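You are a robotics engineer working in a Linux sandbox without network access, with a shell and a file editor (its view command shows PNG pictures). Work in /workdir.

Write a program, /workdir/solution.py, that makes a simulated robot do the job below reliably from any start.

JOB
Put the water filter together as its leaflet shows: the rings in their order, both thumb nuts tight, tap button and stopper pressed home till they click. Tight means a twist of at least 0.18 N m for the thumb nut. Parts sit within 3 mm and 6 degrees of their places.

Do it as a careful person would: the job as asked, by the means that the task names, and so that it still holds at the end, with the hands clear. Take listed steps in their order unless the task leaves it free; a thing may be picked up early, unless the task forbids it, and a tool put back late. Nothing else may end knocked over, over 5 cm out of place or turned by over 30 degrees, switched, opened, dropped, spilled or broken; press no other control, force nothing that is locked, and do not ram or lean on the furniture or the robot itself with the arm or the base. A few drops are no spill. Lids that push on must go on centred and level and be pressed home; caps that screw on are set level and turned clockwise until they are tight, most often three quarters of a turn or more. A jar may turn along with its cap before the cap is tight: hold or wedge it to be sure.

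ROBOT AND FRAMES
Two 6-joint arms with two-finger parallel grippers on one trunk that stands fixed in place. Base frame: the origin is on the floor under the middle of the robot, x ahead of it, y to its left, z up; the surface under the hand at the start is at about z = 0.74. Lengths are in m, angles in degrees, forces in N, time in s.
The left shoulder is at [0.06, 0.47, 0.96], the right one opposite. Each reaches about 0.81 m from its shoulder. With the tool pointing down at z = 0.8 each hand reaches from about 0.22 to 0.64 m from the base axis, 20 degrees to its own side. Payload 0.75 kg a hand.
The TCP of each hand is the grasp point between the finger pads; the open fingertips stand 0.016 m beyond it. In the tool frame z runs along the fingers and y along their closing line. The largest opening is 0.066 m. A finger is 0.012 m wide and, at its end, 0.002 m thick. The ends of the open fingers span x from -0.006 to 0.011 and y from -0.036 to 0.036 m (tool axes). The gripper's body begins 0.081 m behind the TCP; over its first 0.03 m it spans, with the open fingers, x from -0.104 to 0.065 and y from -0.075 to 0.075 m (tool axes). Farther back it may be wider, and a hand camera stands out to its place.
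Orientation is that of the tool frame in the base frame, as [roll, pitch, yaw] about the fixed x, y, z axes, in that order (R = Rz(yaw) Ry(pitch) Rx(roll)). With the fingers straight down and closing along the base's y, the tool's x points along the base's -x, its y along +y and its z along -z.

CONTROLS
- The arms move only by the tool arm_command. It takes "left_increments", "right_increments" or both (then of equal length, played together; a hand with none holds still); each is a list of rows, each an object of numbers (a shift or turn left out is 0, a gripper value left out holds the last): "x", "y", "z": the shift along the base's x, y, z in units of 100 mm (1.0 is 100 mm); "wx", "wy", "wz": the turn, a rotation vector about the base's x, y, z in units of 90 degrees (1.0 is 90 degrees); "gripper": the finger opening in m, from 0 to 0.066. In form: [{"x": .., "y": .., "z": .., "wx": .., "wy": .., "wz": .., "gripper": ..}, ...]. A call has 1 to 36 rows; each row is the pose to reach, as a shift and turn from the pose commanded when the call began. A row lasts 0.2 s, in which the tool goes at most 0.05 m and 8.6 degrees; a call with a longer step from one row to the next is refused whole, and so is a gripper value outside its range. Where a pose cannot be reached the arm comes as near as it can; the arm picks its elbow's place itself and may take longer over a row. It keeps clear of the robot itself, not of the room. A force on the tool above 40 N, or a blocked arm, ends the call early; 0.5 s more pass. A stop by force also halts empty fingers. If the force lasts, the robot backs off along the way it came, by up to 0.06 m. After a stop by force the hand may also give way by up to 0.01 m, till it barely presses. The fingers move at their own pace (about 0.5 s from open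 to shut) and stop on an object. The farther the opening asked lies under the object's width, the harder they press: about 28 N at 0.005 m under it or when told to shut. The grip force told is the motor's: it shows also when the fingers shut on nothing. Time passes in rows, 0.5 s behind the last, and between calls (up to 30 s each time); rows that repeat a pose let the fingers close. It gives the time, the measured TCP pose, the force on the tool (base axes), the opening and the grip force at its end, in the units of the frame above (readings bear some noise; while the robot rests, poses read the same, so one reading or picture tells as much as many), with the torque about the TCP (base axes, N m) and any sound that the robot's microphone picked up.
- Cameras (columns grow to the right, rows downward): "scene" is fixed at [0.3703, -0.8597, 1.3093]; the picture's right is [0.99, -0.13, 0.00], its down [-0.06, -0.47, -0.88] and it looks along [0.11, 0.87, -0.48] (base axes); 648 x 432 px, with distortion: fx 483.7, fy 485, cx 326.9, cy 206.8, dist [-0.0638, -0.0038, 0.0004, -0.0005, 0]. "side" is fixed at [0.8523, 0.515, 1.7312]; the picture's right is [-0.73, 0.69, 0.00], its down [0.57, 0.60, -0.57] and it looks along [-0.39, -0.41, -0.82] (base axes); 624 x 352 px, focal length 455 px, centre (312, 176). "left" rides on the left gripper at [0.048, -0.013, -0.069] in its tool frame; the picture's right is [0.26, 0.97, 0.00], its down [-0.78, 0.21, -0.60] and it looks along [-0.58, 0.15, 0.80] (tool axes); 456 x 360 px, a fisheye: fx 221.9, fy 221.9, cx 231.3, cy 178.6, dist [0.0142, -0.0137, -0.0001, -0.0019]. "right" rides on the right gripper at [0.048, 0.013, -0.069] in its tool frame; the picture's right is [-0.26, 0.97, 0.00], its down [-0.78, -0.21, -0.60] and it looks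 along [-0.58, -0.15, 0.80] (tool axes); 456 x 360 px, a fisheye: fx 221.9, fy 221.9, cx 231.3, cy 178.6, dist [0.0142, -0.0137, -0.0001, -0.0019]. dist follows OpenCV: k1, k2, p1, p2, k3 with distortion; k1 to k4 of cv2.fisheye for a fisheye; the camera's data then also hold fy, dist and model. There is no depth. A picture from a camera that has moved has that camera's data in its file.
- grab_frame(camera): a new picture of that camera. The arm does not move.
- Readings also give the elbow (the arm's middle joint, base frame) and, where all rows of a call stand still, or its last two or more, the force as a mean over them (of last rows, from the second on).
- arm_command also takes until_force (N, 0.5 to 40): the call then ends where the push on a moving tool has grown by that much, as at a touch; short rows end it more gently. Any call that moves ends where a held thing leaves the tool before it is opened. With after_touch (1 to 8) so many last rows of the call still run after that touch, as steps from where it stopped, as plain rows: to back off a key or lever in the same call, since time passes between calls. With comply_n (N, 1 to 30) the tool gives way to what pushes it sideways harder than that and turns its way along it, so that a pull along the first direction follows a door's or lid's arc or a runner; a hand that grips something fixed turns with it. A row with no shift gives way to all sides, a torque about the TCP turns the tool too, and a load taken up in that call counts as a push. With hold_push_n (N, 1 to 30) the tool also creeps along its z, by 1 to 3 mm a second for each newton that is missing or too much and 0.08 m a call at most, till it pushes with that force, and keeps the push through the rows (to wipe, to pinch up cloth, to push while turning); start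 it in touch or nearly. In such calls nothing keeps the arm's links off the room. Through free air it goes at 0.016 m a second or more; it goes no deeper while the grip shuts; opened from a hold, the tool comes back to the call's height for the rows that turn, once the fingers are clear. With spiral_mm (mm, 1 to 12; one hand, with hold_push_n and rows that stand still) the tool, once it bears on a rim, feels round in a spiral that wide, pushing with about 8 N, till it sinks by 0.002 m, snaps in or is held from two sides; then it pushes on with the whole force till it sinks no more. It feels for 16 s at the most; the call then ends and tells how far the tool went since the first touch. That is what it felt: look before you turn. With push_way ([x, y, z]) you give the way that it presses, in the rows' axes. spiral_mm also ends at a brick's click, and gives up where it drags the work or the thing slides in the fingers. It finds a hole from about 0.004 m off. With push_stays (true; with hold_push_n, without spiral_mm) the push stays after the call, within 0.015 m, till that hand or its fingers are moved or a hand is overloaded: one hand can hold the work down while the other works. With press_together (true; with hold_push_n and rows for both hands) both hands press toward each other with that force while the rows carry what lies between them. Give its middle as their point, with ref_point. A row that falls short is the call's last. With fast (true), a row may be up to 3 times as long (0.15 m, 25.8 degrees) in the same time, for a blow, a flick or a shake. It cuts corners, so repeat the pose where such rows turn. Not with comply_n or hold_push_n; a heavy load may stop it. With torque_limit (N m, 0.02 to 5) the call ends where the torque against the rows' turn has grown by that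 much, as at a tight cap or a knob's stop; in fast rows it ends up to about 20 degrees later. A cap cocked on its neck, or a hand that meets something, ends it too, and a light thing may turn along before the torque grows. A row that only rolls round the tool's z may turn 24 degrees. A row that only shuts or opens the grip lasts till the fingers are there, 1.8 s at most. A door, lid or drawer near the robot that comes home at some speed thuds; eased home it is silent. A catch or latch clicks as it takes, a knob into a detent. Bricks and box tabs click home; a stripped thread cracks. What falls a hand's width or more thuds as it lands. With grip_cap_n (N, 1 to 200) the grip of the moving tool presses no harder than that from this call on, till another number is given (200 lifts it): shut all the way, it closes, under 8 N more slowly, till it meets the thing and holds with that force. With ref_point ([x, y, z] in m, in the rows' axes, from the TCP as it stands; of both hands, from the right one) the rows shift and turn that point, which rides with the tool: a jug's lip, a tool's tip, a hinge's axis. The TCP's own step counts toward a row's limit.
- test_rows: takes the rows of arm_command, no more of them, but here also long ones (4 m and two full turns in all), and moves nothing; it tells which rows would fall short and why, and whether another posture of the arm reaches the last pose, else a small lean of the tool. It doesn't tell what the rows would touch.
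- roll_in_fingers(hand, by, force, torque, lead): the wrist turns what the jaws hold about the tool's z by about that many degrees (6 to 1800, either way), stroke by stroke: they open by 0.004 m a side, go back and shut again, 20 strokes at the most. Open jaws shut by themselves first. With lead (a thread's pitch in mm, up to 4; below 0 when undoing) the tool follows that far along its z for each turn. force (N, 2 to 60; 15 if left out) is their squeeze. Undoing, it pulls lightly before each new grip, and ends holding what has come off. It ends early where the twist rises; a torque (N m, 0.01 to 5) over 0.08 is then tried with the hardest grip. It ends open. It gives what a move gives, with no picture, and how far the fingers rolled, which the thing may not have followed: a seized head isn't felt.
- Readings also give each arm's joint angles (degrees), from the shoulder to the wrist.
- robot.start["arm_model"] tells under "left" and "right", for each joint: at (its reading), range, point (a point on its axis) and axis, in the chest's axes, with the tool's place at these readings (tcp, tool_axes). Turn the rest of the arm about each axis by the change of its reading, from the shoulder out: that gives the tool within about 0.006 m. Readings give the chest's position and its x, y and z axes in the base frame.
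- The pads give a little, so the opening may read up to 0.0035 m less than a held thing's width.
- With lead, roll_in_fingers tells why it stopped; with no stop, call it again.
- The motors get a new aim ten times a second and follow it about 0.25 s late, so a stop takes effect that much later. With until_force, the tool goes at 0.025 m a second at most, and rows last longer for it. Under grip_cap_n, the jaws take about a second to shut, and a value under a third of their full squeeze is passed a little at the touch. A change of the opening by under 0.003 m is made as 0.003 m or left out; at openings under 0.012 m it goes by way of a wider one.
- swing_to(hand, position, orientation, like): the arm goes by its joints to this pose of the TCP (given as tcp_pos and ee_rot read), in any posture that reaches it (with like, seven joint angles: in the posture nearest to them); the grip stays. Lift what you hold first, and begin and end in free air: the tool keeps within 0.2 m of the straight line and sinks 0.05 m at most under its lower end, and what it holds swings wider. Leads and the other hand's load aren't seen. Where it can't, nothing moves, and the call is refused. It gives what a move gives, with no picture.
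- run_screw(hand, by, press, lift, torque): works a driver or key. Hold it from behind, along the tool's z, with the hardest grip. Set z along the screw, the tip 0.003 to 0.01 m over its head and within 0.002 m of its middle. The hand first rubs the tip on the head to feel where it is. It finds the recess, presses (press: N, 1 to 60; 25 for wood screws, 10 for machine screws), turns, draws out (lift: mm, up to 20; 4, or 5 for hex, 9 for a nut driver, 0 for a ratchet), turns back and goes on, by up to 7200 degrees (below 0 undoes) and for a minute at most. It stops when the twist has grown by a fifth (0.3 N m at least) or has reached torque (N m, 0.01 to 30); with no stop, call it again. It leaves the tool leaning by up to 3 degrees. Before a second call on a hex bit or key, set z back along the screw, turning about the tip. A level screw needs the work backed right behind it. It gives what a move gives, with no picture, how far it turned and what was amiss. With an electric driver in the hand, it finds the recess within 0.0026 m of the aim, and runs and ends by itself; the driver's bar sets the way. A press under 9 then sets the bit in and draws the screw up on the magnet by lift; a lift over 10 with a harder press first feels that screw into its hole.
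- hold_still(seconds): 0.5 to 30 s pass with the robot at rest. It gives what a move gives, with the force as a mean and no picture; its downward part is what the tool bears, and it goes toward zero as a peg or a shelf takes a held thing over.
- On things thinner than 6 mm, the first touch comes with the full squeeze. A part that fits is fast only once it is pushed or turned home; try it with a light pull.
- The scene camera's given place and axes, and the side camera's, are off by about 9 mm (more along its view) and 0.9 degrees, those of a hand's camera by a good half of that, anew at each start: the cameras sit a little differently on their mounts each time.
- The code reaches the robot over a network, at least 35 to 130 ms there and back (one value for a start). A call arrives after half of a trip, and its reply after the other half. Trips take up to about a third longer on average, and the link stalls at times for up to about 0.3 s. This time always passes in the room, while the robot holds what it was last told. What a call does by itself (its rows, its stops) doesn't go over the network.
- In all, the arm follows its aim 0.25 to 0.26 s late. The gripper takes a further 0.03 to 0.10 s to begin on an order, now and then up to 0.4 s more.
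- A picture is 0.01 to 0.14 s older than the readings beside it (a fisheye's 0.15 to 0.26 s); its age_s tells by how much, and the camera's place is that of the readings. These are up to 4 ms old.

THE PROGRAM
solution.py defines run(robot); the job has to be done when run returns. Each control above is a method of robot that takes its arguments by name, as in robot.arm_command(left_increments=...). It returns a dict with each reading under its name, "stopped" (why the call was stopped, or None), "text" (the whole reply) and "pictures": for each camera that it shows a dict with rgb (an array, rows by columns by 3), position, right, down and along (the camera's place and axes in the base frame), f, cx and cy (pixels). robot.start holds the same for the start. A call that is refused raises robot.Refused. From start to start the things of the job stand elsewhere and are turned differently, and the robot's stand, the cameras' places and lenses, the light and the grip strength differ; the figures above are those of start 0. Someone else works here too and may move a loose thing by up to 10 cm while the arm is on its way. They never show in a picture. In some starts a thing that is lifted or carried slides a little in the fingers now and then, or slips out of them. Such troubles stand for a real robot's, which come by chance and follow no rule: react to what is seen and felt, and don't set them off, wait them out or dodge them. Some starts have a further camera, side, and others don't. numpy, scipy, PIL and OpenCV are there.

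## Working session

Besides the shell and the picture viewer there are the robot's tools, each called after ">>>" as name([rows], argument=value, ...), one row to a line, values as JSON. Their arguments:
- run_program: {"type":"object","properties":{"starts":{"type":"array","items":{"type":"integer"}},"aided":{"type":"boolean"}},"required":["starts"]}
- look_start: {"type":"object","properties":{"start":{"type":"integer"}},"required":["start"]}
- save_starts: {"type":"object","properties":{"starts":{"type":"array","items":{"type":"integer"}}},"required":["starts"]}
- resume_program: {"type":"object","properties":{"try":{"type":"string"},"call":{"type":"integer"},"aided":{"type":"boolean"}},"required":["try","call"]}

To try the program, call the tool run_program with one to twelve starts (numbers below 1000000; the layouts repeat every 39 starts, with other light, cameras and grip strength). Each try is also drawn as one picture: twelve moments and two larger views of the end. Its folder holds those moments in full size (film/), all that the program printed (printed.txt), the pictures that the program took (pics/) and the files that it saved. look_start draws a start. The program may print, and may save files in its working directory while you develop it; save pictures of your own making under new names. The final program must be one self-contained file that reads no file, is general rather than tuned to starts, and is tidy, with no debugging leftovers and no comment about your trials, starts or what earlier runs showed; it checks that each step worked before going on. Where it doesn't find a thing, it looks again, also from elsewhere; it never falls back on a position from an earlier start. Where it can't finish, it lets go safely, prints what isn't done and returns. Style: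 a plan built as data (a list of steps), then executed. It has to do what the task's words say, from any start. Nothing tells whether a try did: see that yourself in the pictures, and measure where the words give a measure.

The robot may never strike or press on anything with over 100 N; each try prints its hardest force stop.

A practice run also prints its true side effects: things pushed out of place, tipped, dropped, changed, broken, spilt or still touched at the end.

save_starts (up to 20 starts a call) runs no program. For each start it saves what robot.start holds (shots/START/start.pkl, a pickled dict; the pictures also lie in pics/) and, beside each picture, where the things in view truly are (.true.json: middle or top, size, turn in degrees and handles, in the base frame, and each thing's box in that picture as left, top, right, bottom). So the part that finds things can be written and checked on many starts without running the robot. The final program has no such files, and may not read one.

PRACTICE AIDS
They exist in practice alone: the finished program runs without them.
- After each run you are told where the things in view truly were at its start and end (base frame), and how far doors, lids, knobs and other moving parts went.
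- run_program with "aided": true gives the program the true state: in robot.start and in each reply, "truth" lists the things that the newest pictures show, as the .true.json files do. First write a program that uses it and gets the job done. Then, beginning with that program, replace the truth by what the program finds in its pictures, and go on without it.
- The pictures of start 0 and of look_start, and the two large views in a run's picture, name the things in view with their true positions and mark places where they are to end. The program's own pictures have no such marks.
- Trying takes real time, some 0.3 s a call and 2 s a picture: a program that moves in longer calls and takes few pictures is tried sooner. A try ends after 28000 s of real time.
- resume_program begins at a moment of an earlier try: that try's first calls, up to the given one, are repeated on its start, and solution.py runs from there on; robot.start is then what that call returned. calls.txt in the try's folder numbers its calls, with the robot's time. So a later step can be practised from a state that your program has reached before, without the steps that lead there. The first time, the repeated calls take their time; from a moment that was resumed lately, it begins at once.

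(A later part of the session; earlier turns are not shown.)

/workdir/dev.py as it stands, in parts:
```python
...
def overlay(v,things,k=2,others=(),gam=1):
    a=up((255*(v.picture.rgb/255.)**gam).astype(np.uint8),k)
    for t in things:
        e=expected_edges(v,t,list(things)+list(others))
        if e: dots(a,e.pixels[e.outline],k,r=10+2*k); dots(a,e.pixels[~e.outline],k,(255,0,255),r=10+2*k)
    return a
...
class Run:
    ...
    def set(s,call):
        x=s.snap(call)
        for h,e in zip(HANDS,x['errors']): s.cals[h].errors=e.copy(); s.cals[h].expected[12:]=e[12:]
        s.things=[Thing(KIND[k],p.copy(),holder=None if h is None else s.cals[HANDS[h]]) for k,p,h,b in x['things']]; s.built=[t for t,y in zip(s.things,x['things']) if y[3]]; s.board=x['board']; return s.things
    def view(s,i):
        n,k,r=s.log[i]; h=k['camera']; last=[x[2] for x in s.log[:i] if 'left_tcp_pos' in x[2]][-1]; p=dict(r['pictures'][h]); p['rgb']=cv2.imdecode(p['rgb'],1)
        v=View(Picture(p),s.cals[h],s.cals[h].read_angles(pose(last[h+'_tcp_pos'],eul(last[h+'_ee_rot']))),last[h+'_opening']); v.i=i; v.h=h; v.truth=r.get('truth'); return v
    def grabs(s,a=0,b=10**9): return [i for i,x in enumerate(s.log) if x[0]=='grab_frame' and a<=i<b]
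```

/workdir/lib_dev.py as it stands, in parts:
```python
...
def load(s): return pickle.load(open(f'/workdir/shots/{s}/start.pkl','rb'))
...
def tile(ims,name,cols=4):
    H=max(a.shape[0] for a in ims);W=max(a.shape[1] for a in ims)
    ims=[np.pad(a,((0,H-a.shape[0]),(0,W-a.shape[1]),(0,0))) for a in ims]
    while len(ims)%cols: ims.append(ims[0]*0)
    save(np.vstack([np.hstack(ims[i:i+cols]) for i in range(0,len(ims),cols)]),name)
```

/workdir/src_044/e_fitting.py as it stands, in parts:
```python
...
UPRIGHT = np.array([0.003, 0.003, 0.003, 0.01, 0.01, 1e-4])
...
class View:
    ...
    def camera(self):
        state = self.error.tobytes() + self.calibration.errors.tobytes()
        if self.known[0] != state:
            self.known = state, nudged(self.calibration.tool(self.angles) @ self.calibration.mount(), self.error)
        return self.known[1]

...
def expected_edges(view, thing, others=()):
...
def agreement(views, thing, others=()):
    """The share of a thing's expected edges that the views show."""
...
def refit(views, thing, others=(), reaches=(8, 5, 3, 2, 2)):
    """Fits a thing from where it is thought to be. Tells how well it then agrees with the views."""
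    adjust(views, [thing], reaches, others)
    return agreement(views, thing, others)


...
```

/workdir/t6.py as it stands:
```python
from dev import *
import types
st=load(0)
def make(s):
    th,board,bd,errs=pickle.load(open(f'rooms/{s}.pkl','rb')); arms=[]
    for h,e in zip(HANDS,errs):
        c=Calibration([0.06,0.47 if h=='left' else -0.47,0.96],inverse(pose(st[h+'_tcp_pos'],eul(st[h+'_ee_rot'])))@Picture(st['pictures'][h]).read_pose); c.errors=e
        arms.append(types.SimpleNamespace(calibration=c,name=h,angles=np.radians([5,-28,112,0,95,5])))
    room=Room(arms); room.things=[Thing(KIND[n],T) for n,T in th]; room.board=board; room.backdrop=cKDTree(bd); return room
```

```bash
cd /workdir; awk '/^fit .*fit a carbon/{exit} 1' runs/046_start219/out.txt | cut -c1-200 | grep -v "=close_in\|=base_stands" | head -130
```

```text
survey [1 0s] 
  search [72 185s] base tap button rubber seat mineral ring carbon ring sand ring ceramic candle thumb nut upper tank tank lid filler stopper
prepare [72 185s] 
  rec 0.5695 tap button[650.5, -61.0, 748.5]t0
  =inspect tap button[650.5, -61.0, 748.5]t0 from tap button[650.3, -60.5, 748.5]t0  
  fetch [77 207s] tap button[650.5, -61.0, 748.5]t0
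    =plan_fetch   
    =find_blocker base[511.2, -39.1, 751.9]t0  cpu5
    draw_base [77 207s] 
      find_base_again [94 245s] 
        =measure_base  True [466.6 -42.3] 179.3 a0.52 
    =plan_fetch right lean41 c6.9 ->([0.37, -0.21, 0.76], 0)  
    =find_blocker base[466.6, -42.3, 752.0]t0  cpu5
    draw_base [108 285s] 
      rec 0.6752 rubber seat[314.9, -26.9, 756.7]t0
      =inspect rubber seat[314.9, -26.9, 756.7]t0 from rubber seat[314.9, -27.0, 756.5]t0  
      fetch [118 323s] rubber seat[314.9, -26.9, 756.7]t0
        =plan_fetch right lean0 c1.7 ->([0.34, -0.24, 0.76], 0)  
        pick [118 323s] rubber seat[314.9, -26.9, 756.7]t0 right lean0 c1.7 ->([0.34, -0.24, 0.76], 0)
          =see_in_hand  [ 3.8  0.1 14.5] ax[-0.6 -0. ] a0.80 op52.4 
        set_down [133 352s] right
          =lower 0.02321  
      find_base_again [157 394s] 
        =measure_base  True [424.2 -45.7] 179.6 a0.51 
    =plan_fetch right lean45 c4.9 ->([0.44, -0.39, 0.76], 0)  
    pick [175 453s] tap button[650.5, -61.0, 748.5]t0 right lean45 c4.9 ->([0.44, -0.39, 0.76], 0)
      =see_in_hand  [ 8.9  0.4 14.3] ax[-41.8   5.8] a0.74 op26.7 
    set_down [188 478s] right
      =lower 0.02189  
  rec 0.9149 carbon ring[630.5, 102.0, 761.0]t0
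  =inspect carbon ring[630.5, 102.0, 761.0]t0 from carbon ring[630.3, 101.6, 760.9]t0  
  fetch [200 510s] carbon ring[630.5, 102.0, 761.0]t0
    =plan_fetch left lean46 c7.7 ->([0.4, 0.26, 0.76], 0)  
    =find_blocker upper tank[587.4, 247.1, 805.0]t0  cpu4
    =inspect upper tank[587.2, 247.5, 804.9]t0 from upper tank[587.4, 247.1, 805.0]t0  
    fetch [204 525s] upper tank[587.2, 247.5, 804.9]t0
      =plan_fetch left lean0 c0.2 ->([0.42, 0.29, 0.8], 0)  
      pick [204 525s] upper tank[587.2, 247.5, 804.9]t0 left lean0 c0.2 ->([0.42, 0.29, 0.8], 0)
        XX see_in_hand Trouble the upper tank does not lie well in the fingers
recover [218 545s] 
find_base_again [221 549s] 
  =measure_base  True [424.  -45.5] 179.6 a0.50 
prepare [236 593s] 
fit [236 593s] fit the tap button 0
  search [236 593s] 
  rec 0.6027 tap button[443.4, -386.0, 760.5]t0
  =inspect tap button[443.4, -386.0, 760.5]t0 from tap button[442.5, -387.2, 762.4]t0  
  =plan_move right lean6 c0.6 ->FINAL  
  pick [241 617s] tap button[443.4, -386.0, 760.5]t0 right lean6 c0.6 ->FINAL
    =see_in_hand  [ 1.5  0.  12.6] ax[-6.1  0. ] a0.66 op26.2 
  =see_in_hand  [ 1.7  0.  12.4] ax[-6.1  0. ] a0.66 op26.2 
  line_up [259 647s] right fit the tap button 0
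    =see_in_hand  [ 1.5 -0.  12.9] ax[-6.1 -0. ] a0.72 op26.2 
    =see_in_hand  [ 1.6  0.  12.7] ax[-6.1  0. ] a0.70 op26.2 
    =see_in_hand  [ 1.6  0.  12.7] ax[-6.1 -0. ] a0.72 op26.2 
    =see_in_hand  [ 1.7 -0.  12.6] ax[-6.1  0. ] a0.71 op26.2 
    =see_in_hand  [ 1.5  0.  12.8] ax[-6.1  0. ] a0.70 op26.2 
    =see_in_hand  [ 1.6  0.  12.8] ax[-6.1 -0. ] a0.71 op26.2 
  =lower 0.0003293  
  =check  1 miss[0.4 0.1 0. ] a0.66  
press [323 714s] press the tap button 0
  =lower 0.006955  
  !! 339 snap None
fit [342 739s] fit a rubber seat 39
  search [342 739s] 
  rec 0.8675 rubber seat[322.1, -372.5, 756.4]t0
  =inspect rubber seat[322.1, -372.5, 756.4]t0 from rubber seat[321.8, -372.2, 756.5]t0  
  =plan_move right lean0 c1.1 ->FINAL  
  pick [346 749s] rubber seat[322.1, -372.5, 756.4]t0 right lean0 c1.1 ->FINAL
    =see_in_hand  [ 3.2  0.1 15. ] ax[ 0. -0.] a0.90 op52.9 
  =see_in_hand  [ 3.3  0.  15.4] ax[0. 0.] a0.90 op52.9 
  line_up [366 776s] right fit a rubber seat 39
    =see_in_hand  [ 3.3  0.  15.4] ax[0. 0.] a0.90 op52.9 
  =lower -0.0001985  
  =check  1 miss[-0.1  0.2  0. ] a0.90  
fit [389 806s] fit a rubber seat -39
  search [389 806s] 
  rec 0.7328 rubber seat[345.8, -237.9, 756.4]t0
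  =inspect rubber seat[345.8, -237.9, 756.4]t0 from rubber seat[346.7, -237.3, 759.7]t0  
  =plan_move right lean18 c1.8 ->FINAL  
  pick [394 820s] rubber seat[345.8, -237.9, 756.4]t0 right lean18 c1.8 ->FINAL
    =see_in_hand  [ 4.1  0.1 14.4] ax[-17.7  -0. ] a0.80 op52.7 
  =see_in_hand  [ 4.4  0.1 14.3] ax[-17.7  -0. ] a0.90 op52.7 
  line_up [414 851s] right fit a rubber seat -39
    =see_in_hand  [ 4.4  0.1 14.3] ax[-17.7  -0. ] a0.90 op52.7 
  =lower 7.184e-05  
  =check  1 miss[-0.8  0.1  0. ] a0.91  
fit [436 881s] fit a mineral ring 39
  search [436 881s] 
  rec 0.8435 mineral ring[518.3, -161.8, 761.0]t0
  =inspect mineral ring[518.3, -161.8, 761.0]t0 from mineral ring[518.6, -161.2, 761.0]t0  
  =plan_move right lean18 c0.7 ->FINAL  
  pick [440 892s] mineral ring[518.3, -161.8, 761.0]t0 right lean18 c0.7 ->FINAL
    =see_in_hand  [ 4.8  0.  14.4] ax[-17.1   0. ] a0.88 op38.9 
  =see_in_hand  [ 4.9  0.1 14.3] ax[-17.1   0. ] a0.90 op38.9 
  line_up [457 923s] right fit a mineral ring 39
    =see_in_hand  [ 4.9  0.1 14.3] ax[-17.1   0. ] a0.88 op38.9 
  =lower 2.989e-05  
  =check  1 miss[0.1 0.8 0. ] a0.92  
fit [476 947s] fit a mineral ring -39
  search [476 947s] 
  rec 0.8394 mineral ring[549.8, 112.7, 761.1]t0
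  =inspect mineral ring[549.8, 112.7, 761.1]t0 from mineral ring[549.5, 112.4, 760.9]t0  
  =plan_move left lean24 c0.5 ->FINAL  
  pick [483 967s] mineral ring[549.8, 112.7, 761.1]t0 left lean24 c0.5 ->FINAL
    !! 483 None stopped in row 2 (left hand): the force on the tool passed its limit at 44 N (the readings are from after the stop); the commanded pose is now the measured one
    XX pick Stopped the left arm was stopped: stopped in row 2 (left hand): the force on the tool passed its limit at 44 N (the readings are from after the stop); the commanded pose is now the measure
recover [484 970s] 
find_base_again [488 975s] 
  !! 492 thud, thud None
  =measure_base  True [424.1 -45.8] 179.5 a0.57 
fit [503 1020s] fit a mineral ring -39
  search [503 1020s] 
  rec 0.8124 mineral ring[549.4, 112.5, 761.0]t0
  =inspect mineral ring[549.4, 112.5, 761.0]t0 from mineral ring[549.8, 112.7, 761.1]t0  
  =plan_move left lean24 c0.6 ->FINAL  
  pick [507 1029s] mineral ring[549.4, 112.5, 761.0]t0 left lean24 c0.6 ->FINAL
    =see_in_hand  [ 4.2  0.1 12.9] ax[-24.3   0. ] a0.91 op38.9 
  =see_in_hand  [ 4.1  0.1 12.9] ax[-24.3   0. ] a0.88 op38.9 
  line_up [522 1050s] left fit a mineral ring -39
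    =see_in_hand  [ 4.1  0.1 12.9] ax[-24.3   0. ] a0.88 op38.9 
    =see_in_hand  [ 4.1  0.1 12.9] ax[-24.3   0. ] a0.88 op38.9 
  =lower 0.0003731  
  =check  1 miss[-0.3  0.5  0. ] a0.80  
```

View /workdir/runs/046_start219/film.png

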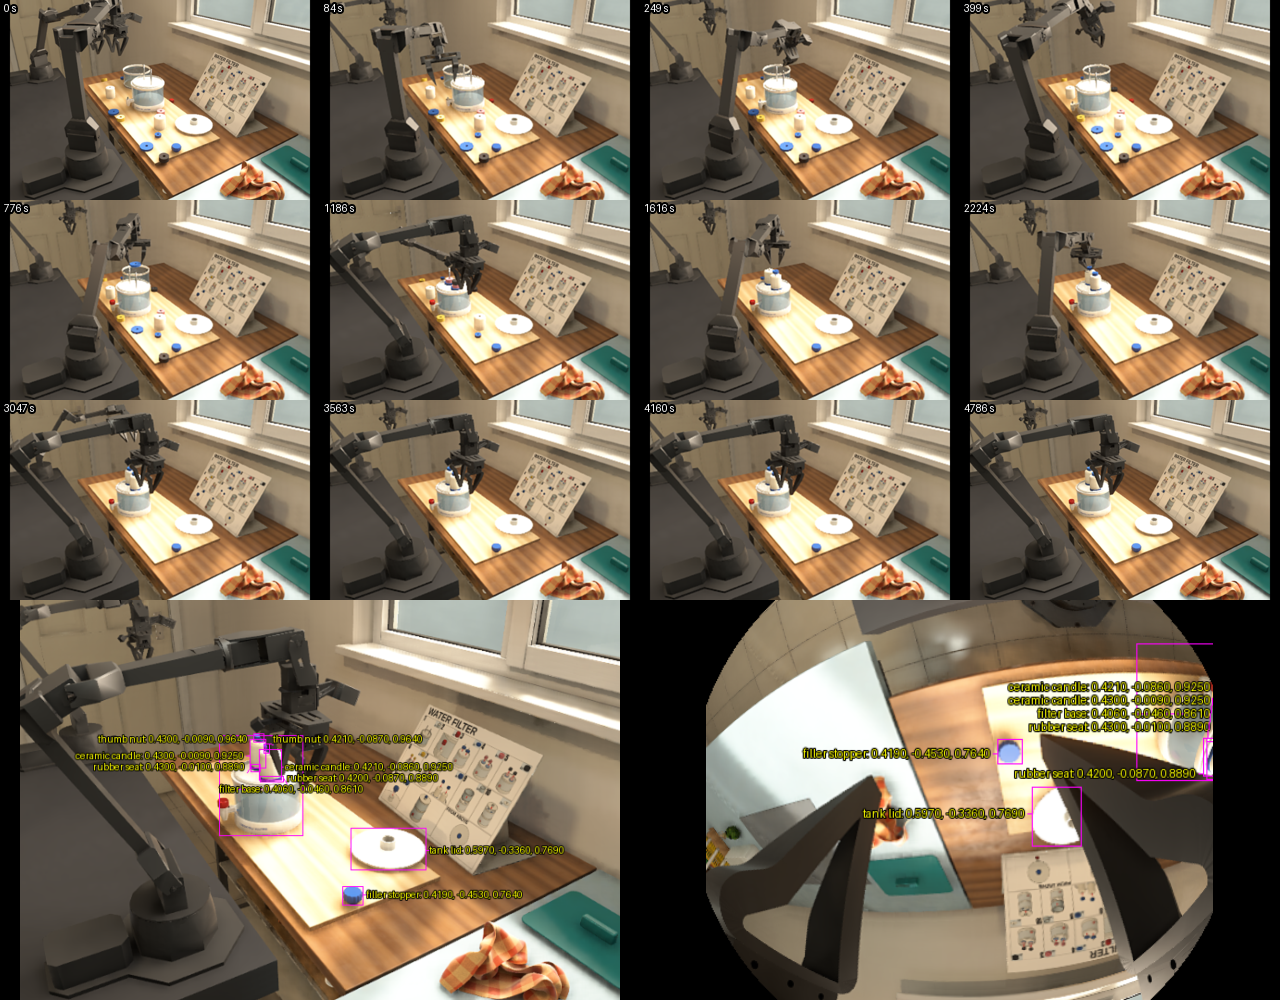

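```bash
cd /workdir; cat > q7.py <<'E'
from dev import *
R=Run('runs/046_start219')
for i in range(203,224):
    n,k,r=R.log[i]
    print(i,n,len(k.get('left_increments',[])),k.get('left_increments',[{}])[-1].get('gripper'),r.get('left_tcp_pos'),r.get('left_opening'),r.get('left_grasp_force'),r.get('left_force'),r.get('heard'))
G=R.grabs(204,236); print(G)
ims=[]
for i in G[:2]+R.grabs(476,495)[:4]:
    T=R.set(i); ims.append(overlay(R.view(i),T,k=1))
tile(ims,'a',3)
E
python q7.py; grep -h "see_in_hand" runs/04[0346]*/out.txt | grep -E "op[0-5]\.[0-9]" | sed 's/.* a\([0-9.]*\) op\([0-9.]*\).*/\2/' | sort -n | uniq -c
```

```text
203 grab_frame 0 None None None None None None
204 arm_command 21 0.021 [0.5178, 0.2004, 0.9034] 0.0213 0.0 [2.0, -0.9, 4.1] None
205 grab_frame 0 None None None None None None
206 arm_command 8 None [0.5154, 0.2025, 0.8729] 0.0213 0.1 [1.6, -0.2, 3.1] None
207 arm_command 1 None [0.5153, 0.2026, 0.8727] 0.0213 0.0 [-1.0, -0.4, 2.8] None
208 arm_command 2 None [0.5159, 0.2021, 0.8677] 0.0213 0.1 [-4.2, 2.0, 2.3] None
209 arm_command 2 None [0.5183, 0.2022, 0.8644] 0.0213 0.1 [2.1, -1.0, 3.8] None
210 arm_command 2 None [0.5176, 0.2028, 0.8606] 0.0213 0.1 [2.5, -1.6, 3.1] None
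211 arm_command 2 None [0.518, 0.2028, 0.8567] 0.0213 0.0 [0.5, -0.6, 4.4] None
212 arm_command 1 None [0.5178, 0.2029, 0.8553] 0.0213 0.1 [0.5, -0.9, 4.0] None
213 arm_command 1 None [0.5174, 0.2031, 0.8528] 0.0213 0.1 [1.9, -1.7, 3.4] None
214 arm_command 3 0.0 [0.517, 0.2034, 0.8523] 0.0027 33.3 [-6.2, 3.7, 2.4] None
215 arm_command 7 None [0.5139, 0.2053, 0.8897] 0.0024 33.1 [-0.8, -0.7, -7.6] None
216 arm_command 3 None [0.518, 0.2028, 0.8978] 0.0024 32.7 [7.8, -4.3, -4.9] None
217 grab_frame 0 None None None None None None
218 arm_command 2 None [0.5179, 0.2025, 0.8982] 0.0024 33.1 [0.9, 0.0, -4.0] None
219 arm_command 3 0.0144 [0.5184, 0.2022, 0.8985] 0.0146 0.1 [2.5, -1.3, -1.9] None
220 arm_command 4 None [0.5219, 0.2017, 0.9222] 0.0146 0.0 [-0.8, -0.5, -6.1] None
221 arm_command 19 None [0.2766, 0.487, 1.0873] 0.0146 0.1 [7.6, -0.3, 4.3] None
222 arm_command 0 None [0.2761, 0.4872, 1.0868] 0.0146 0.1 [4.9, 0.1, 3.5] None
223 grab_frame 0 None None None None None None
[205, 217, 223, 226, 228, 232, 235]
      1 2.9
      1 3.2
     12 3.4
     13 3.5
     38 3.6
     18 3.7
     12 3.8
      5 3.9
     23 4.0
     14 4.1
     20 4.2
      7 4.3
      2 4.4
      2 4.5
      2 4.8
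```

View /workdir/v/a.png

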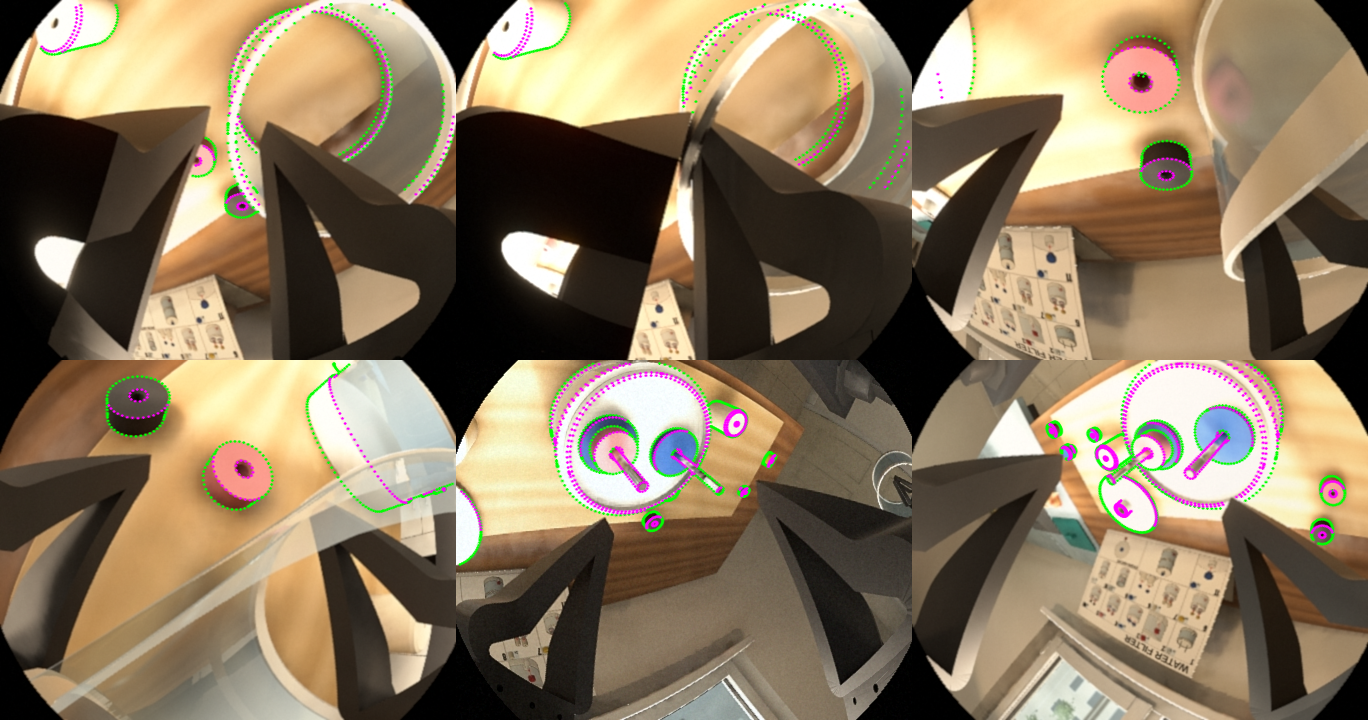

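```bash
cd /workdir; sed -n 640,662p runs/046_start233/out.txt | cut -c1-160; cat > q8.py <<'E'
import pickle,glob,sys,numpy as np
for d in sorted(sum((glob.glob(f'runs/{a}*') for a in sys.argv[1:]),[])):
    log=pickle.load(open(d+'/log.pkl','rb')); snaps=pickle.load(open(d+'/snaps.pkl','rb'))
    shut=sorted({(round(r[h+'_opening']*1e3,1),round(r[h+'_grasp_force'])) for n,k,r in log if n=='arm_command' for h in ('left','right') if h+'_increments' in k and r[h+'_opening']<0.0052})
    rows=max(len(k.get('left_increments',k.get('right_increments',[]))) for n,k,r in log)
    print(d[5:],'rows',rows,'empty',[s for s in shut if s[0]<2][:3],'tank',[s for s in shut if s[0]>=2][:1])
E
python q8.py 040 043 044 046
```

```text
    =inspect  from carbon ring[277.2, -130.7, 759.9]t62  
    rec 0.1233 carbon ring[668.4, -601.2, 749.0]t0
    =inspect  from carbon ring[666.1, -604.3, 749.0]t0  
    rec 0.0833 carbon ring[223.0, 8.1, 760.6]t88
    =inspect  from carbon ring[227.9, 7.3, 760.9]t66  
    rec 0.3441 carbon ring[187.0, 544.0, 761.0]t85
    =inspect  from carbon ring[194.4, 521.2, 760.8]t89  
    rec 0.2899 carbon ring[189.1, -237.1, 756.8]t90
    =inspect  from carbon ring[195.7, -235.8, 766.2]t58  
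    rec 0.265 carbon ring[361.3, 638.2, 764.1]t70
    =inspect  from carbon ring[353.4, 635.9, 760.9]t59  
    rec 0.2009 carbon ring[214.1, -281.6, 767.2]t90
    =inspect  from carbon ring[208.7, -272.6, 757.4]t67  
    XX search Refused the rows must be a list of 1 to 36 entries
recover [3426 9428s] 
find_base_again [3428 9432s] 
  XX find_base_again Refused the rows must be a list of 1 to 36 entries
recover [3440 9454s] 
cpu 848.97
040_start12 rows 30 empty [(0.0, 25), (0.0, 26)] tank [(3.6, 33)]
040_start13 rows 30 empty [(0.0, 24), (0.0, 25), (0.0, 26)] tank [(3.5, 32)]
040_start2 rows 30 empty [(0.0, 23), (0.0, 24)] tank [(3.8, 29)]
040_start24 rows 32 empty [(0.0, 23), (0.0, 24), (0.0, 25)] tank [(3.2, 33)]
040_start26 rows 30 empty [(0.0, 25), (0.0, 26)] tank [(3.5, 33)]
040_start28 rows 30 empty [(0.0, 25), (0.0, 26), (0.0, 27)] tank [(4.2, 32)]
040_start29 rows 30 empty [(0.0, 25), (0.0, 26), (0.0, 27)] tank [(3.6, 33)]
040_start3 rows 30 empty [(0.0, 22), (0.0, 23)] tank [(3.7, 28)]
040_start5 rows 30 empty [(0.0, 25), (0.0, 26)] tank [(3.9, 32)]
040_start6 rows 30 empty [(0.0, 24), (0.0, 25), (0.0, 26)] tank [(4.0, 33)]
040_start7 rows 29 empty [(0.0, 24), (0.0, 25), (0.0, 26)] tank [(4.2, 33)]
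040_start9 rows 30 empty [(0.0, 25), (0.0, 26), (0.0, 27)] tank [(3.8, 33)]
043_start40 rows 31 empty [(0.0, 26)] tank [(3.5, 32)]
043_start43 rows 30 empty [(0.0, 24), (0.0, 25), (0.0, 26)] tank [(4.2, 32)]
043_start47 rows 30 empty [(0.0, 23), (0.0, 24), (0.0, 25)] tank [(2.9, 31)]
043_start49 rows 29 empty [(0.0, 25), (0.0, 26), (0.0, 27)] tank []
043_start50 rows 30 empty [(0.0, 18), (0.0, 19)] tank [(4.3, 26)]
043_start56 rows 30 empty [(0.0, 22), (0.0, 23)] tank [(3.7, 30)]
043_start61 rows 30 empty [(0.0, 25), (0.0, 26)] tank [(4.0, 33)]
043_start62 rows 30 empty [(0.0, 24), (0.0, 25), (0.0, 26)] tank [(3.9, 31)]
043_start64 rows 30 empty [(0.0, 23), (0.0, 24)] tank [(4.2, 30)]
043_start69 rows 31 empty [(0.0, 25), (0.0, 26)] tank [(3.7, 32)]
043_start74 rows 30 empty [(0.0, 23), (0.0, 24), (0.0, 25)] tank []
043_start76 rows 31 empty [(0.0, 25), (0.0, 26)] tank [(3.7, 32)]
044_start113 rows 29 empty [(0.0, 25), (0.0, 26)] tank [(3.5, 32)]
044_start53 rows 30 empty [(0.0, 25), (0.0, 26)] tank [(4.0, 33)]
044_start54 rows 31 empty [(0.0, 19), (0.0, 20), (0.0, 21)] tank [(3.7, 28)]
044_start55 rows 30 empty [(0.0, 22), (0.0, 23), (0.0, 24)] tank [(3.4, 33)]
044_start57 rows 31 empty [(0.0, 21), (0.0, 22)] tank [(3.5, 28)]
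044_start58 rows 30 empty [(0.0, 21), (0.0, 22)] tank [(3.6, 26)]
044_start60 rows 30 empty [(0.0, 24), (0.0, 25)] tank [(4.2, 32)]
044_start66 rows 31 empty [(0.0, 25), (0.0, 26)] tank [(3.4, 33)]
044_start70 rows 31 empty [(0.0, 22), (0.0, 23)] tank [(3.8, 28)]
044_start71 rows 30 empty [(0.0, 22), (0.0, 23)] tank [(4.0, 29)]
044_start79 rows 30 empty [(0.0, 22), (0.0, 23), (0.0, 24)] tank [(3.8, 31)]
044_start88 rows 30 empty [(0.0, 16), (0.0, 22), (0.0, 23)] tank [(3.5, 28)]
046_start196 rows 30 empty [(0.0, 20), (0.0, 21), (0.0, 25)] tank [(3.4, 32)]
046_start200 rows 30 empty [] tank [(4.2, 28)]
046_start201 rows 30 empty [(0.0, 20), (0.0, 21), (0.0, 22)] tank [(4.0, 28)]
046_start206 rows 30 empty [(0.0, 23), (0.0, 24)] tank [(4.0, 33)]
046_start207 rows 30 empty [(0.0, 23), (0.0, 24), (0.0, 25)] tank [(3.6, 33)]
046_start219 rows 30 empty [(0.0, 22), (0.0, 23)] tank [(2.4, 33)]
046_start221 rows 30 empty [(0.0, 25), (0.0, 26)] tank [(3.6, 32)]
046_start224 rows 30 empty [(0.0, 25), (0.0, 26)] tank [(3.6, 32)]
046_start228 rows 30 empty [(0.0, 22), (0.0, 23), (0.0, 24)] tank [(4.2, 33)]
046_start229 rows 30 empty [(0.0, 25), (0.0, 26)] tank [(3.6, 32)]
046_start231 rows 30 empty [(0.0, 19), (0.0, 20), (0.0, 21)] tank [(4.5, 28)]
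046_start233 rows 36 empty [] tank []
```

```bash
cd /workdir; grep -h -A4 -B1 "=inspect  from\|no longer where" runs/04[034]*/out.txt runs/046_start{196,200,201,206,207,221,224,228,229,231}/out.txt | grep "inspect\|XX" | cut -c1-170
```

```text
  =inspect  from tap button[408.7, -377.0, 766.6]t90  
  =inspect tap button[403.1, -382.7, 764.7]t91 from tap button[402.7, -382.7, 765.0]t90  
  =inspect  from tap button[369.5, -238.1, 763.4]t0  
  =inspect tap button[369.0, -237.6, 760.7]t0 from tap button[368.8, -237.7, 760.6]t0  
  =inspect  from sand ring[421.7, 226.5, 761.0]t0 true[-52.7, 53.5, 0.0]t0 
  =inspect sand ring[370.2, 281.5, 761.1]t0 from sand ring[370.6, 281.5, 761.2]t0 true[-1.2, -1.5, -0.1]t0 
  =inspect  from mineral ring[303.1, 371.5, 761.0]t0 true[10.9, -63.5, -0.0]t0 
  =inspect mineral ring[326.2, 306.3, 760.7]t0 from mineral ring[326.0, 305.8, 760.9]t0 true[-12.2, 1.7, 0.3]t0 
  =inspect  from upper tank[664.3, 343.1, 805.4]t1 true[88.7, 19.9, -6.4]t5 
  =inspect upper tank[750.1, 367.1, 799.8]t5 from upper tank[750.2, 367.2, 800.1]t5 true[2.9, -4.1, -0.8]t5 
  =inspect  from upper tank[492.3, 201.0, 805.5]t0 true[-8.3, -11.0, -1.5]t0 
  =inspect upper tank[461.5, 114.3, 805.2]t0 from upper tank[460.9, 114.2, 805.2]t0 true[-0.5, -0.3, -1.2]t0 
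  =inspect  from carbon ring[388.8, 246.2, 761.0]t0 true[32.2, -62.2, 0.0]t0 
  =inspect carbon ring[419.6, 189.6, 761.3]t0 from carbon ring[419.1, 189.6, 761.0]t0 true[1.4, -5.6, -0.3]t0 
  =inspect  from tank lid[398.0, -474.1, 769.3]t7 true[-2.0, -5.9, -1.3]t8 
  =inspect tank lid[397.9, -476.4, 768.2]t7 from tank lid[397.3, -476.5, 768.2]t7 true[-1.9, -3.6, -0.2]t8 
    XX pick Trouble the sand ring is no longer where it was
  =inspect  from sand ring[529.8, -128.9, 761.1]t0 true[71.2, 24.9, -0.1]t0 
  =inspect sand ring[594.8, -108.8, 761.2]t0 from sand ring[595.1, -108.9, 761.0]t0 true[6.2, 4.8, -0.2]t0 
  =inspect  from rubber seat[409.5, -406.1, 756.5]t0 true[58.5, 50.1, -0.5]t0 
  =inspect rubber seat[468.5, -355.3, 756.6]t0 from rubber seat[468.2, -354.9, 756.5]t0 true[-0.5, -0.7, -0.6]t0 
  =inspect  from filler stopper[577.3, -170.5, 764.4]t0 true[-89.3, -45.5, -0.4]t0 
  =inspect filler stopper[490.1, -218.3, 764.4]t0 from filler stopper[490.2, -218.2, 764.5]t0 true[-2.1, 2.3, -0.4]t0 
  =inspect  from tap button[321.5, 47.7, 766.5]t90  
  =inspect tap button[327.1, 40.9, 766.8]t89 from tap button[327.6, 41.3, 766.3]t88  
  =inspect  from mineral ring[475.1, -173.7, 761.0]t0 true[-56.1, -82.3, -0.0]t0 
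  =inspect mineral ring[422.1, -254.3, 760.8]t0 from mineral ring[421.8, -254.2, 761.0]t0 true[-3.1, -1.7, 0.2]t0 
  =inspect  from sand ring[283.0, 351.4, 761.1]t0 true[53.0, 9.6, -0.1]t0 
  =inspect sand ring[333.2, 363.0, 761.0]t0 from sand ring[333.0, 362.8, 761.0]t0 true[2.8, -2.0, 0.0]t0 
  =inspect  from ceramic candle[339.7, 210.0, 783.2]t0 true[64.3, -21.0, -0.2]t0 
  =inspect ceramic candle[405.9, 188.9, 783.2]t0 from ceramic candle[405.9, 189.1, 783.1]t0 true[-1.9, 0.1, -0.2]t0 
  =inspect  from carbon ring[473.0, -395.2, 754.9]t19 true[5.0, -62.8, -5.9]t0 
  =inspect carbon ring[486.1, -458.1, 748.8]t0 from carbon ring[485.9, -458.0, 748.9]t0 true[-8.1, 0.1, 0.2]t0 
    XX pick Trouble the rubber seat is no longer where it was
  =inspect  from rubber seat[353.9, -386.0, 756.4]t0 true[54.1, -17.0, -0.4]t0 
  =inspect rubber seat[407.0, -403.6, 756.3]t0 from rubber seat[406.8, -403.6, 756.5]t0 true[1.0, 0.6, -0.3]t0 
  =inspect  from thumb nut[375.5, 463.9, 760.0]t0 true[22.5, -62.9, 0.0]t0 
  =inspect thumb nut[392.2, 408.2, 760.0]t0 from thumb nut[392.1, 407.9, 759.9]t0 true[5.8, -7.2, -0.0]t0 
  =inspect  from rubber seat[353.5, -386.0, 756.5]t0  
  =inspect rubber seat[410.0, -424.1, 756.5]t0 from rubber seat[409.9, -424.5, 756.5]t0  
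    XX pick Trouble the tap button is no longer where it was
  =inspect  from tap button[487.6, 54.2, 760.6]t0  
    =inspect tap button[451.5, 13.4, 760.5]t0 from tap button[450.6, 13.2, 760.5]t0  
  =inspect  from tap button[435.3, -228.8, 765.8]t90  
  =inspect tap button[450.0, -224.5, 765.6]t90 from tap button[449.7, -224.4, 765.3]t90  
  =inspect  from carbon ring[323.5, -524.0, 757.8]t28  
  =inspect carbon ring[292.2, -571.2, 748.8]t0 from carbon ring[291.8, -571.1, 748.9]t0  
  =inspect  from mineral ring[329.1, -312.5, 761.0]t0  
  =inspect mineral ring[355.8, -367.0, 760.7]t0 from mineral ring[355.7, -367.0, 761.0]t0  
  =inspect  from tap button[445.0, 109.6, 760.6]t0  
  =inspect tap button[456.2, 207.5, 760.7]t0 from tap button[455.9, 207.3, 760.5]t0  
  =inspect  from sand ring[416.3, -280.5, 761.1]t0  
  =inspect sand ring[354.6, -289.9, 760.9]t0 from sand ring[354.0, -289.9, 760.9]t0  
```

```bash
cd /workdir; cat > q9.py <<'E'
import pickle,glob,sys,numpy as np
norm=np.linalg.norm
for d in sorted(sum((glob.glob(f'runs/{a}*') for a in sys.argv[1:]),[])):
    log=pickle.load(open(d+'/log.pkl','rb')); snaps=pickle.load(open(d+'/snaps.pkl','rb'))
    known=[]; picks=[(s['call'],s['thing'][0][0]) for s in snaps if s['name']=='pick' and s['thing']]; first={}
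    for i,(n,k,r) in enumerate(log):
        for o in (r.get('truth') or []):
            if 'centre' not in o or o['name']=='filter base': continue
            c=np.array(o['centre']); same=[x for x in known if x[0]==o['name']]
            m=[x for x in same if norm(x[1]-c)<0.02]
            if m: m[0][2]=i; continue
            known.append([o['name'],c,i])
            cnt=1 if o['name'] in('upper tank','tank lid','filler stopper','tap button') else 2
            if len(same)>=cnt and c[2]<0.81 and not any(p[0]<=i and p[1]==o['name'] and i-p[0]<70 and i-p[0]>6 for p in picks):
                old=min(same,key=lambda x:norm(x[1]-c)); st=[s for s in snaps if s['call']<=i and s['name'] in('survey','prepare','fit','press','tighten')][-1]
                tc=[x[2] for x in log[:i] if 'left_tcp_pos' in x[2]][-1]
                print(d[5:],o['name'],old[1],'->',c,'calls',old[2],i,st['name'],st['args'][1:], 'tcp dist',round(min(norm(old[1]-tc[h+'_tcp_pos']) for h in('left','right')),3))
E
python q9.py 040 043 044
```

```text
040_start12 rubber seat [ 0.383 -0.3    0.756] -> [ 0.337 -0.276  0.756] calls 137 138 fit ['fit the tap button 0'] tcp dist 0.124
040_start26 sand ring [0.42  0.226 0.761] -> [0.369 0.28  0.761] calls 415 416 fit ['fit a carbon ring -39'] tcp dist 0.11
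040_start6 upper tank [0.493 0.2   0.804] -> [0.489 0.145 0.804] calls 1434 1435 fit ['fit the upper tank 0'] tcp dist 0.134
040_start6 upper tank [0.489 0.145 0.804] -> [0.461 0.114 0.804] calls 1436 1439 fit ['fit the upper tank 0'] tcp dist 0.155
043_start49 carbon ring [0.309 0.311 0.761] -> [0.361 0.297 0.761] calls 72 73 fit ['fit the tap button 0'] tcp dist 0.371
043_start50 sand ring [ 0.536 -0.124  0.761] -> [ 0.601 -0.104  0.761] calls 469 470 fit ['fit a sand ring 39'] tcp dist 0.082
043_start61 rubber seat [ 0.41  -0.407  0.756] -> [ 0.455 -0.367  0.757] calls 410 411 fit ['fit a rubber seat 39'] tcp dist 0.288
043_start64 filler stopper [ 0.575 -0.168  0.764] -> [ 0.488 -0.216  0.764] calls 1174 1175 fit ['fit the filler stopper 0'] tcp dist 0.543
044_start54 mineral ring [ 0.472 -0.175  0.761] -> [ 0.433 -0.234  0.761] calls 333 334 fit ['fit a mineral ring 39'] tcp dist 0.494
044_start54 mineral ring [ 0.433 -0.234  0.761] -> [ 0.419 -0.256  0.761] calls 335 336 fit ['fit a mineral ring 39'] tcp dist 0.095
044_start60 sand ring [0.286 0.35  0.761] -> [0.336 0.361 0.761] calls 417 418 fit ['fit a mineral ring -39'] tcp dist 0.078
044_start71 carbon ring [ 0.466 -0.396  0.755] -> [ 0.478 -0.458  0.749] calls 313 314 fit ['fit a carbon ring 39'] tcp dist 0.39
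044_start79 rubber seat [ 0.355 -0.386  0.756] -> [ 0.392 -0.398  0.757] calls 163 164 fit ['fit a rubber seat 39'] tcp dist 0.067
```

```bash
cd /workdir; cat > q10.py <<'E'
from dev import *
out=[]
for d in sys.argv[2:]:
    R=Run(d)
    for si,s in enumerate(R.snaps):
        if s['name']!='inspect' or s['call']<70: continue
        end=min([x['call'] for x in R.snaps[si+1:] if x['call']>s['call']]+[10**9]); G=R.grabs(s['call'],end)[:2]
        if len(G)<2: continue
        T=R.set(s['call']); V=[R.view(i) for i in G]; tgt=min(T,key=lambda t:norm(t.place-s['thing'][0][1][:3,3]))
        for t in T:
            if t is tgt or t in R.built or t.holder: continue
            if norm(t.place-tgt.place)>0.3: continue
            row=[]
            for v in V:
                e=expected_edges(v,t,T); row.append((e.share.sum() if e else 0, agreement([v],t,T), norm(v.camera()[:3,3]-t.place)))
            if max(r[0] for r in row)>15:
                t2=replace(t,spread=UPRIGHT); sc=refit(V,t2,[o for o in T if o is not t],(5,3,2))
                out.append((d[5:],s['call'],t.kind.name,row,agreement(V,t,T),sc,norm(t2.place-t.place),t.place))
    del R
pickle.dump(out,open(sys.argv[1],'wb'))
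E
(python q10.py n1.pkl runs/040* runs/043* &  python q10.py n2.pkl runs/044* runs/046_start{196,200,201,206,207,221,224,228,229,231}; wait); cat > q11.py <<'E'
import pickle,numpy as np
D=pickle.load(open('n1.pkl','rb'))+pickle.load(open('n2.pkl','rb')); print(len(D))
for k in sorted({d[2] for d in D}):
    A=[d for d in D if d[2]==k and sum(r[0] for r in d[3])>30]; print(k,len(A),np.percentile([d[5] for d in A],[0,1,5,50]).round(2))
for d in sorted(D,key=lambda d:d[5])[:45]: print(d[0],d[1],d[2],np.round(d[3],2).tolist(),round(d[4],2),round(d[5],2),d[7].round(2))
E
python q11.py
```

```text
2031
carbon ring 165 [0.01 0.17 0.58 0.77]
ceramic candle 332 [0.33 0.39 0.61 0.87]
filler stopper 163 [0.44 0.46 0.51 0.68]
mineral ring 101 [0.35 0.5  0.62 0.81]
rubber seat 51 [0.06 0.19 0.65 0.79]
sand ring 189 [0.   0.02 0.59 0.82]
tank lid 242 [0.29 0.4  0.46 0.62]
tap button 2 [0.59 0.6  0.6  0.67]
thumb nut 256 [0.42 0.46 0.58 0.78]
upper tank 276 [0.04 0.1  0.26 0.6 ]
046_start229 423 sand ring [[78.02, 0.0, 0.15], [51.06, 0.0, 0.19]] 0.0 0.0 [ 0.42 -0.28  0.76]
046_start229 316 sand ring [[29.68, 0.0, 0.21], [77.28, 0.0, 0.13]] 0.0 0.01 [ 0.42 -0.28  0.76]
043_start49 71 carbon ring [[71.92, 0.0, 0.1], [66.83, 0.02, 0.17]] 0.01 0.01 [0.31 0.32 0.76]
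043_start62 299 sand ring [[0.0, 0.0, 0.24], [33.24, 0.02, 0.35]] 0.02 0.03 [0.46 0.48 0.76]
040_start24 771 sand ring [[0.0, 0.0, 0.29], [26.04, 0.03, 0.39]] 0.03 0.03 [0.43 0.42 0.76]
040_start5 789 upper tank [[176.18, 0.02, 0.27], [50.74, 0.0, 0.17]] 0.02 0.04 [0.66 0.34 0.81]
040_start12 159 rubber seat [[37.0, 0.03, 0.12], [78.79, 0.03, 0.19]] 0.03 0.06 [ 0.38 -0.3   0.76]
040_start3 320 sand ring [[0.0, 0.0, 0.26], [20.84, 0.11, 0.33]] 0.11 0.06 [0.42 0.4  0.76]
046_start229 190 sand ring [[0.0, 0.0, 0.2], [35.67, 0.08, 0.32]] 0.08 0.06 [ 0.42 -0.28  0.76]
046_start221 205 carbon ring [[71.87, 0.01, 0.12], [55.83, 0.04, 0.18]] 0.03 0.06 [ 0.32 -0.52  0.76]
040_start5 576 upper tank [[185.64, 0.06, 0.33], [0.0, 0.0, 0.29]] 0.06 0.07 [0.66 0.34 0.81]
040_start5 670 upper tank [[167.33, 0.05, 0.33], [0.0, 0.0, 0.23]] 0.05 0.08 [0.66 0.34 0.81]
043_start62 336 sand ring [[0.0, 0.0, 0.24], [33.23, 0.02, 0.35]] 0.02 0.08 [0.46 0.48 0.76]
040_start6 368 mineral ring [[0.0, 0.0, 0.31], [29.18, 0.03, 0.35]] 0.03 0.1 [0.45 0.36 0.76]
040_start24 317 thumb nut [[27.51, 0.09, 0.33], [0.0, 0.0, 0.25]] 0.09 0.1 [0.54 0.37 0.76]
040_start24 625 thumb nut [[0.0, 0.0, 0.27], [26.14, 0.1, 0.35]] 0.1 0.11 [0.54 0.37 0.76]
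040_start5 391 upper tank [[433.73, 0.03, 0.21], [107.11, 0.07, 0.18]] 0.04 0.11 [0.66 0.34 0.81]
040_start24 212 thumb nut [[0.0, 0.0, 0.26], [27.41, 0.11, 0.34]] 0.11 0.12 [0.54 0.37 0.76]
040_start24 290 thumb nut [[27.5, 0.12, 0.33], [0.0, 0.0, 0.26]] 0.12 0.13 [0.54 0.37 0.76]
046_start200 439 upper tank [[290.71, 0.11, 0.25], [0.0, 0.0, 0.24]] 0.11 0.14 [0.66 0.34 0.8 ]
040_start24 721 thumb nut [[0.0, 0.0, 0.26], [27.44, 0.13, 0.34]] 0.13 0.14 [0.54 0.37 0.76]
040_start24 184 thumb nut [[0.0, 0.0, 0.26], [27.07, 0.13, 0.33]] 0.13 0.15 [0.54 0.37 0.76]
040_start24 265 thumb nut [[0.0, 0.0, 0.26], [27.42, 0.13, 0.34]] 0.13 0.15 [0.54 0.37 0.76]
046_start200 547 upper tank [[166.22, 0.12, 0.32], [0.0, 0.0, 0.29]] 0.12 0.15 [0.66 0.34 0.8 ]
040_start24 348 thumb nut [[0.0, 0.0, 0.26], [27.55, 0.11, 0.33]] 0.11 0.15 [0.54 0.37 0.76]
040_start24 238 thumb nut [[0.0, 0.0, 0.26], [27.53, 0.12, 0.33]] 0.12 0.15 [0.54 0.37 0.76]
046_start200 781 upper tank [[178.75, 0.13, 0.26], [28.0, 0.06, 0.18]] 0.12 0.15 [0.66 0.34 0.8 ]
046_start200 348 upper tank [[339.6, 0.12, 0.19], [102.43, 0.15, 0.18]] 0.13 0.18 [0.66 0.34 0.8 ]
046_start200 640 upper tank [[176.16, 0.22, 0.32], [290.24, 0.17, 0.4]] 0.19 0.19 [0.66 0.34 0.8 ]
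040_start26 121 upper tank [[40.49, 0.14, 0.27], [9.0, 0.19, 0.27]] 0.16 0.19 [0.61 0.16 0.8 ]
043_start50 97 sand ring [[0.0, 0.0, 0.32], [19.23, 0.17, 0.35]] 0.17 0.2 [0.57 0.15 0.76]
040_start6 304 thumb nut [[0.0, 0.0, 0.23], [27.47, 0.16, 0.34]] 0.16 0.2 [0.32 0.27 0.76]
040_start5 489 upper tank [[253.64, 0.05, 0.26], [6.0, 0.1, 0.24]] 0.05 0.21 [0.66 0.34 0.81]
040_start6 368 upper tank [[334.14, 0.21, 0.22], [259.5, 0.14, 0.22]] 0.18 0.23 [0.49 0.2  0.81]
044_start55 238 carbon ring [[8.65, 0.57, 0.25], [55.79, 0.08, 0.16]] 0.18 0.23 [ 0.35 -0.39  0.76]
046_start221 315 carbon ring [[0.0, 0.0, 0.22], [18.27, 0.48, 0.33]] 0.48 0.24 [ 0.32 -0.52  0.76]
040_start6 1063 upper tank [[148.77, 0.11, 0.23], [306.15, 0.2, 0.29]] 0.17 0.24 [0.49 0.2  0.81]
040_start6 304 upper tank [[106.03, 0.21, 0.14], [284.53, 0.15, 0.2]] 0.17 0.26 [0.49 0.2  0.81]
040_start6 339 upper tank [[119.8, 0.14, 0.15], [403.59, 0.16, 0.21]] 0.15 0.27 [0.49 0.2  0.81]
040_start6 1142 upper tank [[171.45, 0.14, 0.24], [69.94, 0.11, 0.18]] 0.14 0.27 [0.49 0.2  0.81]
044_start60 556 ceramic candle [[20.01, 0.25, 0.29], [0.0, 0.0, 0.19]] 0.25 0.27 [ 0.48 -0.17  0.78]
040_start28 331 ceramic candle [[17.39, 0.29, 0.33], [0.0, 0.0, 0.24]] 0.29 0.28 [0.49 0.09 0.78]
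044_start58 347 tank lid [[0.0, 0.0, 0.24], [66.13, 0.35, 0.35]] 0.35 0.29 [ 0.46 -0.21  0.77]
040_start6 269 upper tank [[110.0, 0.16, 0.13], [387.01, 0.18, 0.2]] 0.17 0.29 [0.49 0.2  0.81]
040_start5 118 upper tank [[275.95, 0.07, 0.36], [0.0, 0.0, 0.27]] 0.07 0.3 [0.66 0.34 0.81]
```

```bash
cd /workdir; cat ed.py; cat t3.py; cat par.sh; cat t9.py
```

```text
def sub(p,a,b,end=None):
    p='/workdir/src/'+[f for f in __import__('os').listdir('/workdir/src') if f[0]==p][0] if len(p)==1 else p
    s=open(p).read()
    if end is not None:
        assert s.count(a)==1,(p,a,s.count(a)); i=s.index(a); j=s.index(end,i+1) if end else len(s); s=s[:i]+b+s[j:]
    else:
        assert s.count(a)==1,(p,a,s.count(a)); s=s.replace(a,b)
    open(p,'w').write(s)
from dev import *
import dev, types
for s in sys.argv[1:]:
    V,cals,log=survey_views(glob.glob(f'runs/03[0-3]_start{s}')[0]); t0=time.time(); T=truth(int(s)%39); room=Room([types.SimpleNamespace(calibration=c) for c in cals.values()])
    def dbg(col,p,sc,t):
        o=min(T,key=lambda o:norm(np.array(o['centre'][:2])-p)); d=norm(np.array(o['centre'][:2])-p)
        open(f'/tmp/seeds{s}','a').write(f"{s} {col} {p} true {o['name'][:8] if d<0.025 else '-'} {o['tilt'] if d<0.025 else ''} : {t.kind.name[:4]} {sc:.2f} t{tilt_of(t.pose):.0f}\n")
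    dev.DEBUG=dbg; open(f'/tmp/seeds{s}','w')
    D=take_stock(room,V)
    print(s,judge(room,V,T),'board',difference(room.things[0].pose@spun(math.pi),room.board)[[0,1,5]]*[1e3,1e3,57.3],[(t.kind.name,t.place) for t in D],f'{time.time()-t0:.0f}s',flush=True)
#!/bin/bash
# usage: par.sh script.py args...   (splits args over two processes)
export OMP_NUM_THREADS=1 OPENBLAS_NUM_THREADS=1; S=$1; shift; A=(); B=(); i=0
for x in "$@"; do if [ $((i%2)) = 0 ]; then A+=($x); else B+=($x); fi; i=$((i+1)); done
python $S "${A[@]}" > /tmp/o1 2>&1 & python $S "${B[@]}" > /tmp/o2 2>&1; wait; cat /tmp/o1 /tmp/o2
from t6 import *
old={}
for f in sorted(glob.glob('src_043/*.py')): exec(open(f).read(),old)
for s in sys.argv[1:]:
    room=make(s); out=[]
    oroom=old['Room'](room.arms); oroom.board,oroom.backdrop,oroom.things=room.board,room.backdrop,room.things
    def both(kind,stop):
        G,gc=square_grasps(kind); G,gc=G[::2],gc[::2]
        return [(f(r,G,kind,stop)[1]+gc).min() for f,r in ((old['rate_grasps'],oroom),(rate_grasps,room))]
    for t in room.things[1:]:
        c=both(t.kind,Stop(t.pose,room.around(t)))
        if c[1]>c[0]+0.7 or c[1]>5: out.append(f'{t.kind.name[:7]}{t.place[:2].round(2)} {c[0]:.1f}>{c[1]:.1f}')
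    base=room.things[0]; sup={BASE:base}; built=[base]
    for step in PLAN:
        if step.action=='fit':
            g=sup[step.kind]=Thing(step.kind,sup[step.support].pose@pose(1e-3*np.array(step.place)))
            if step.kind not in (MINERAL,CARBON):
                c=both(g.kind,Stop(pose(g.place),built,1e-3*step.drop,True))
                if c[1]>c[0]+0.7 or c[1]>5: out.append(f'G:{g.kind.name[:7]} {c[0]:.1f}>{c[1]:.1f}')
            built=built+[g]
    room.things=oroom.things=[base]+[Thing(CANDLE,base.pose@pose([0,y,0.1734])) for y in (0.039,-0.039)]
    for y in (0.039,-0.039):
        nut=Thing(NUT,pose(carry(base.pose,[0,y,0.219])))
        for f,r in ((old['plan_stroke'],oroom),(plan_stroke,room)):
            a,T=f(r,nut); out.append(f'{a.name[0]}{len(T)*4}/{180-tilt_of(T[0]):.0f}')
    print(s,' | '.join(out),flush=True)
```

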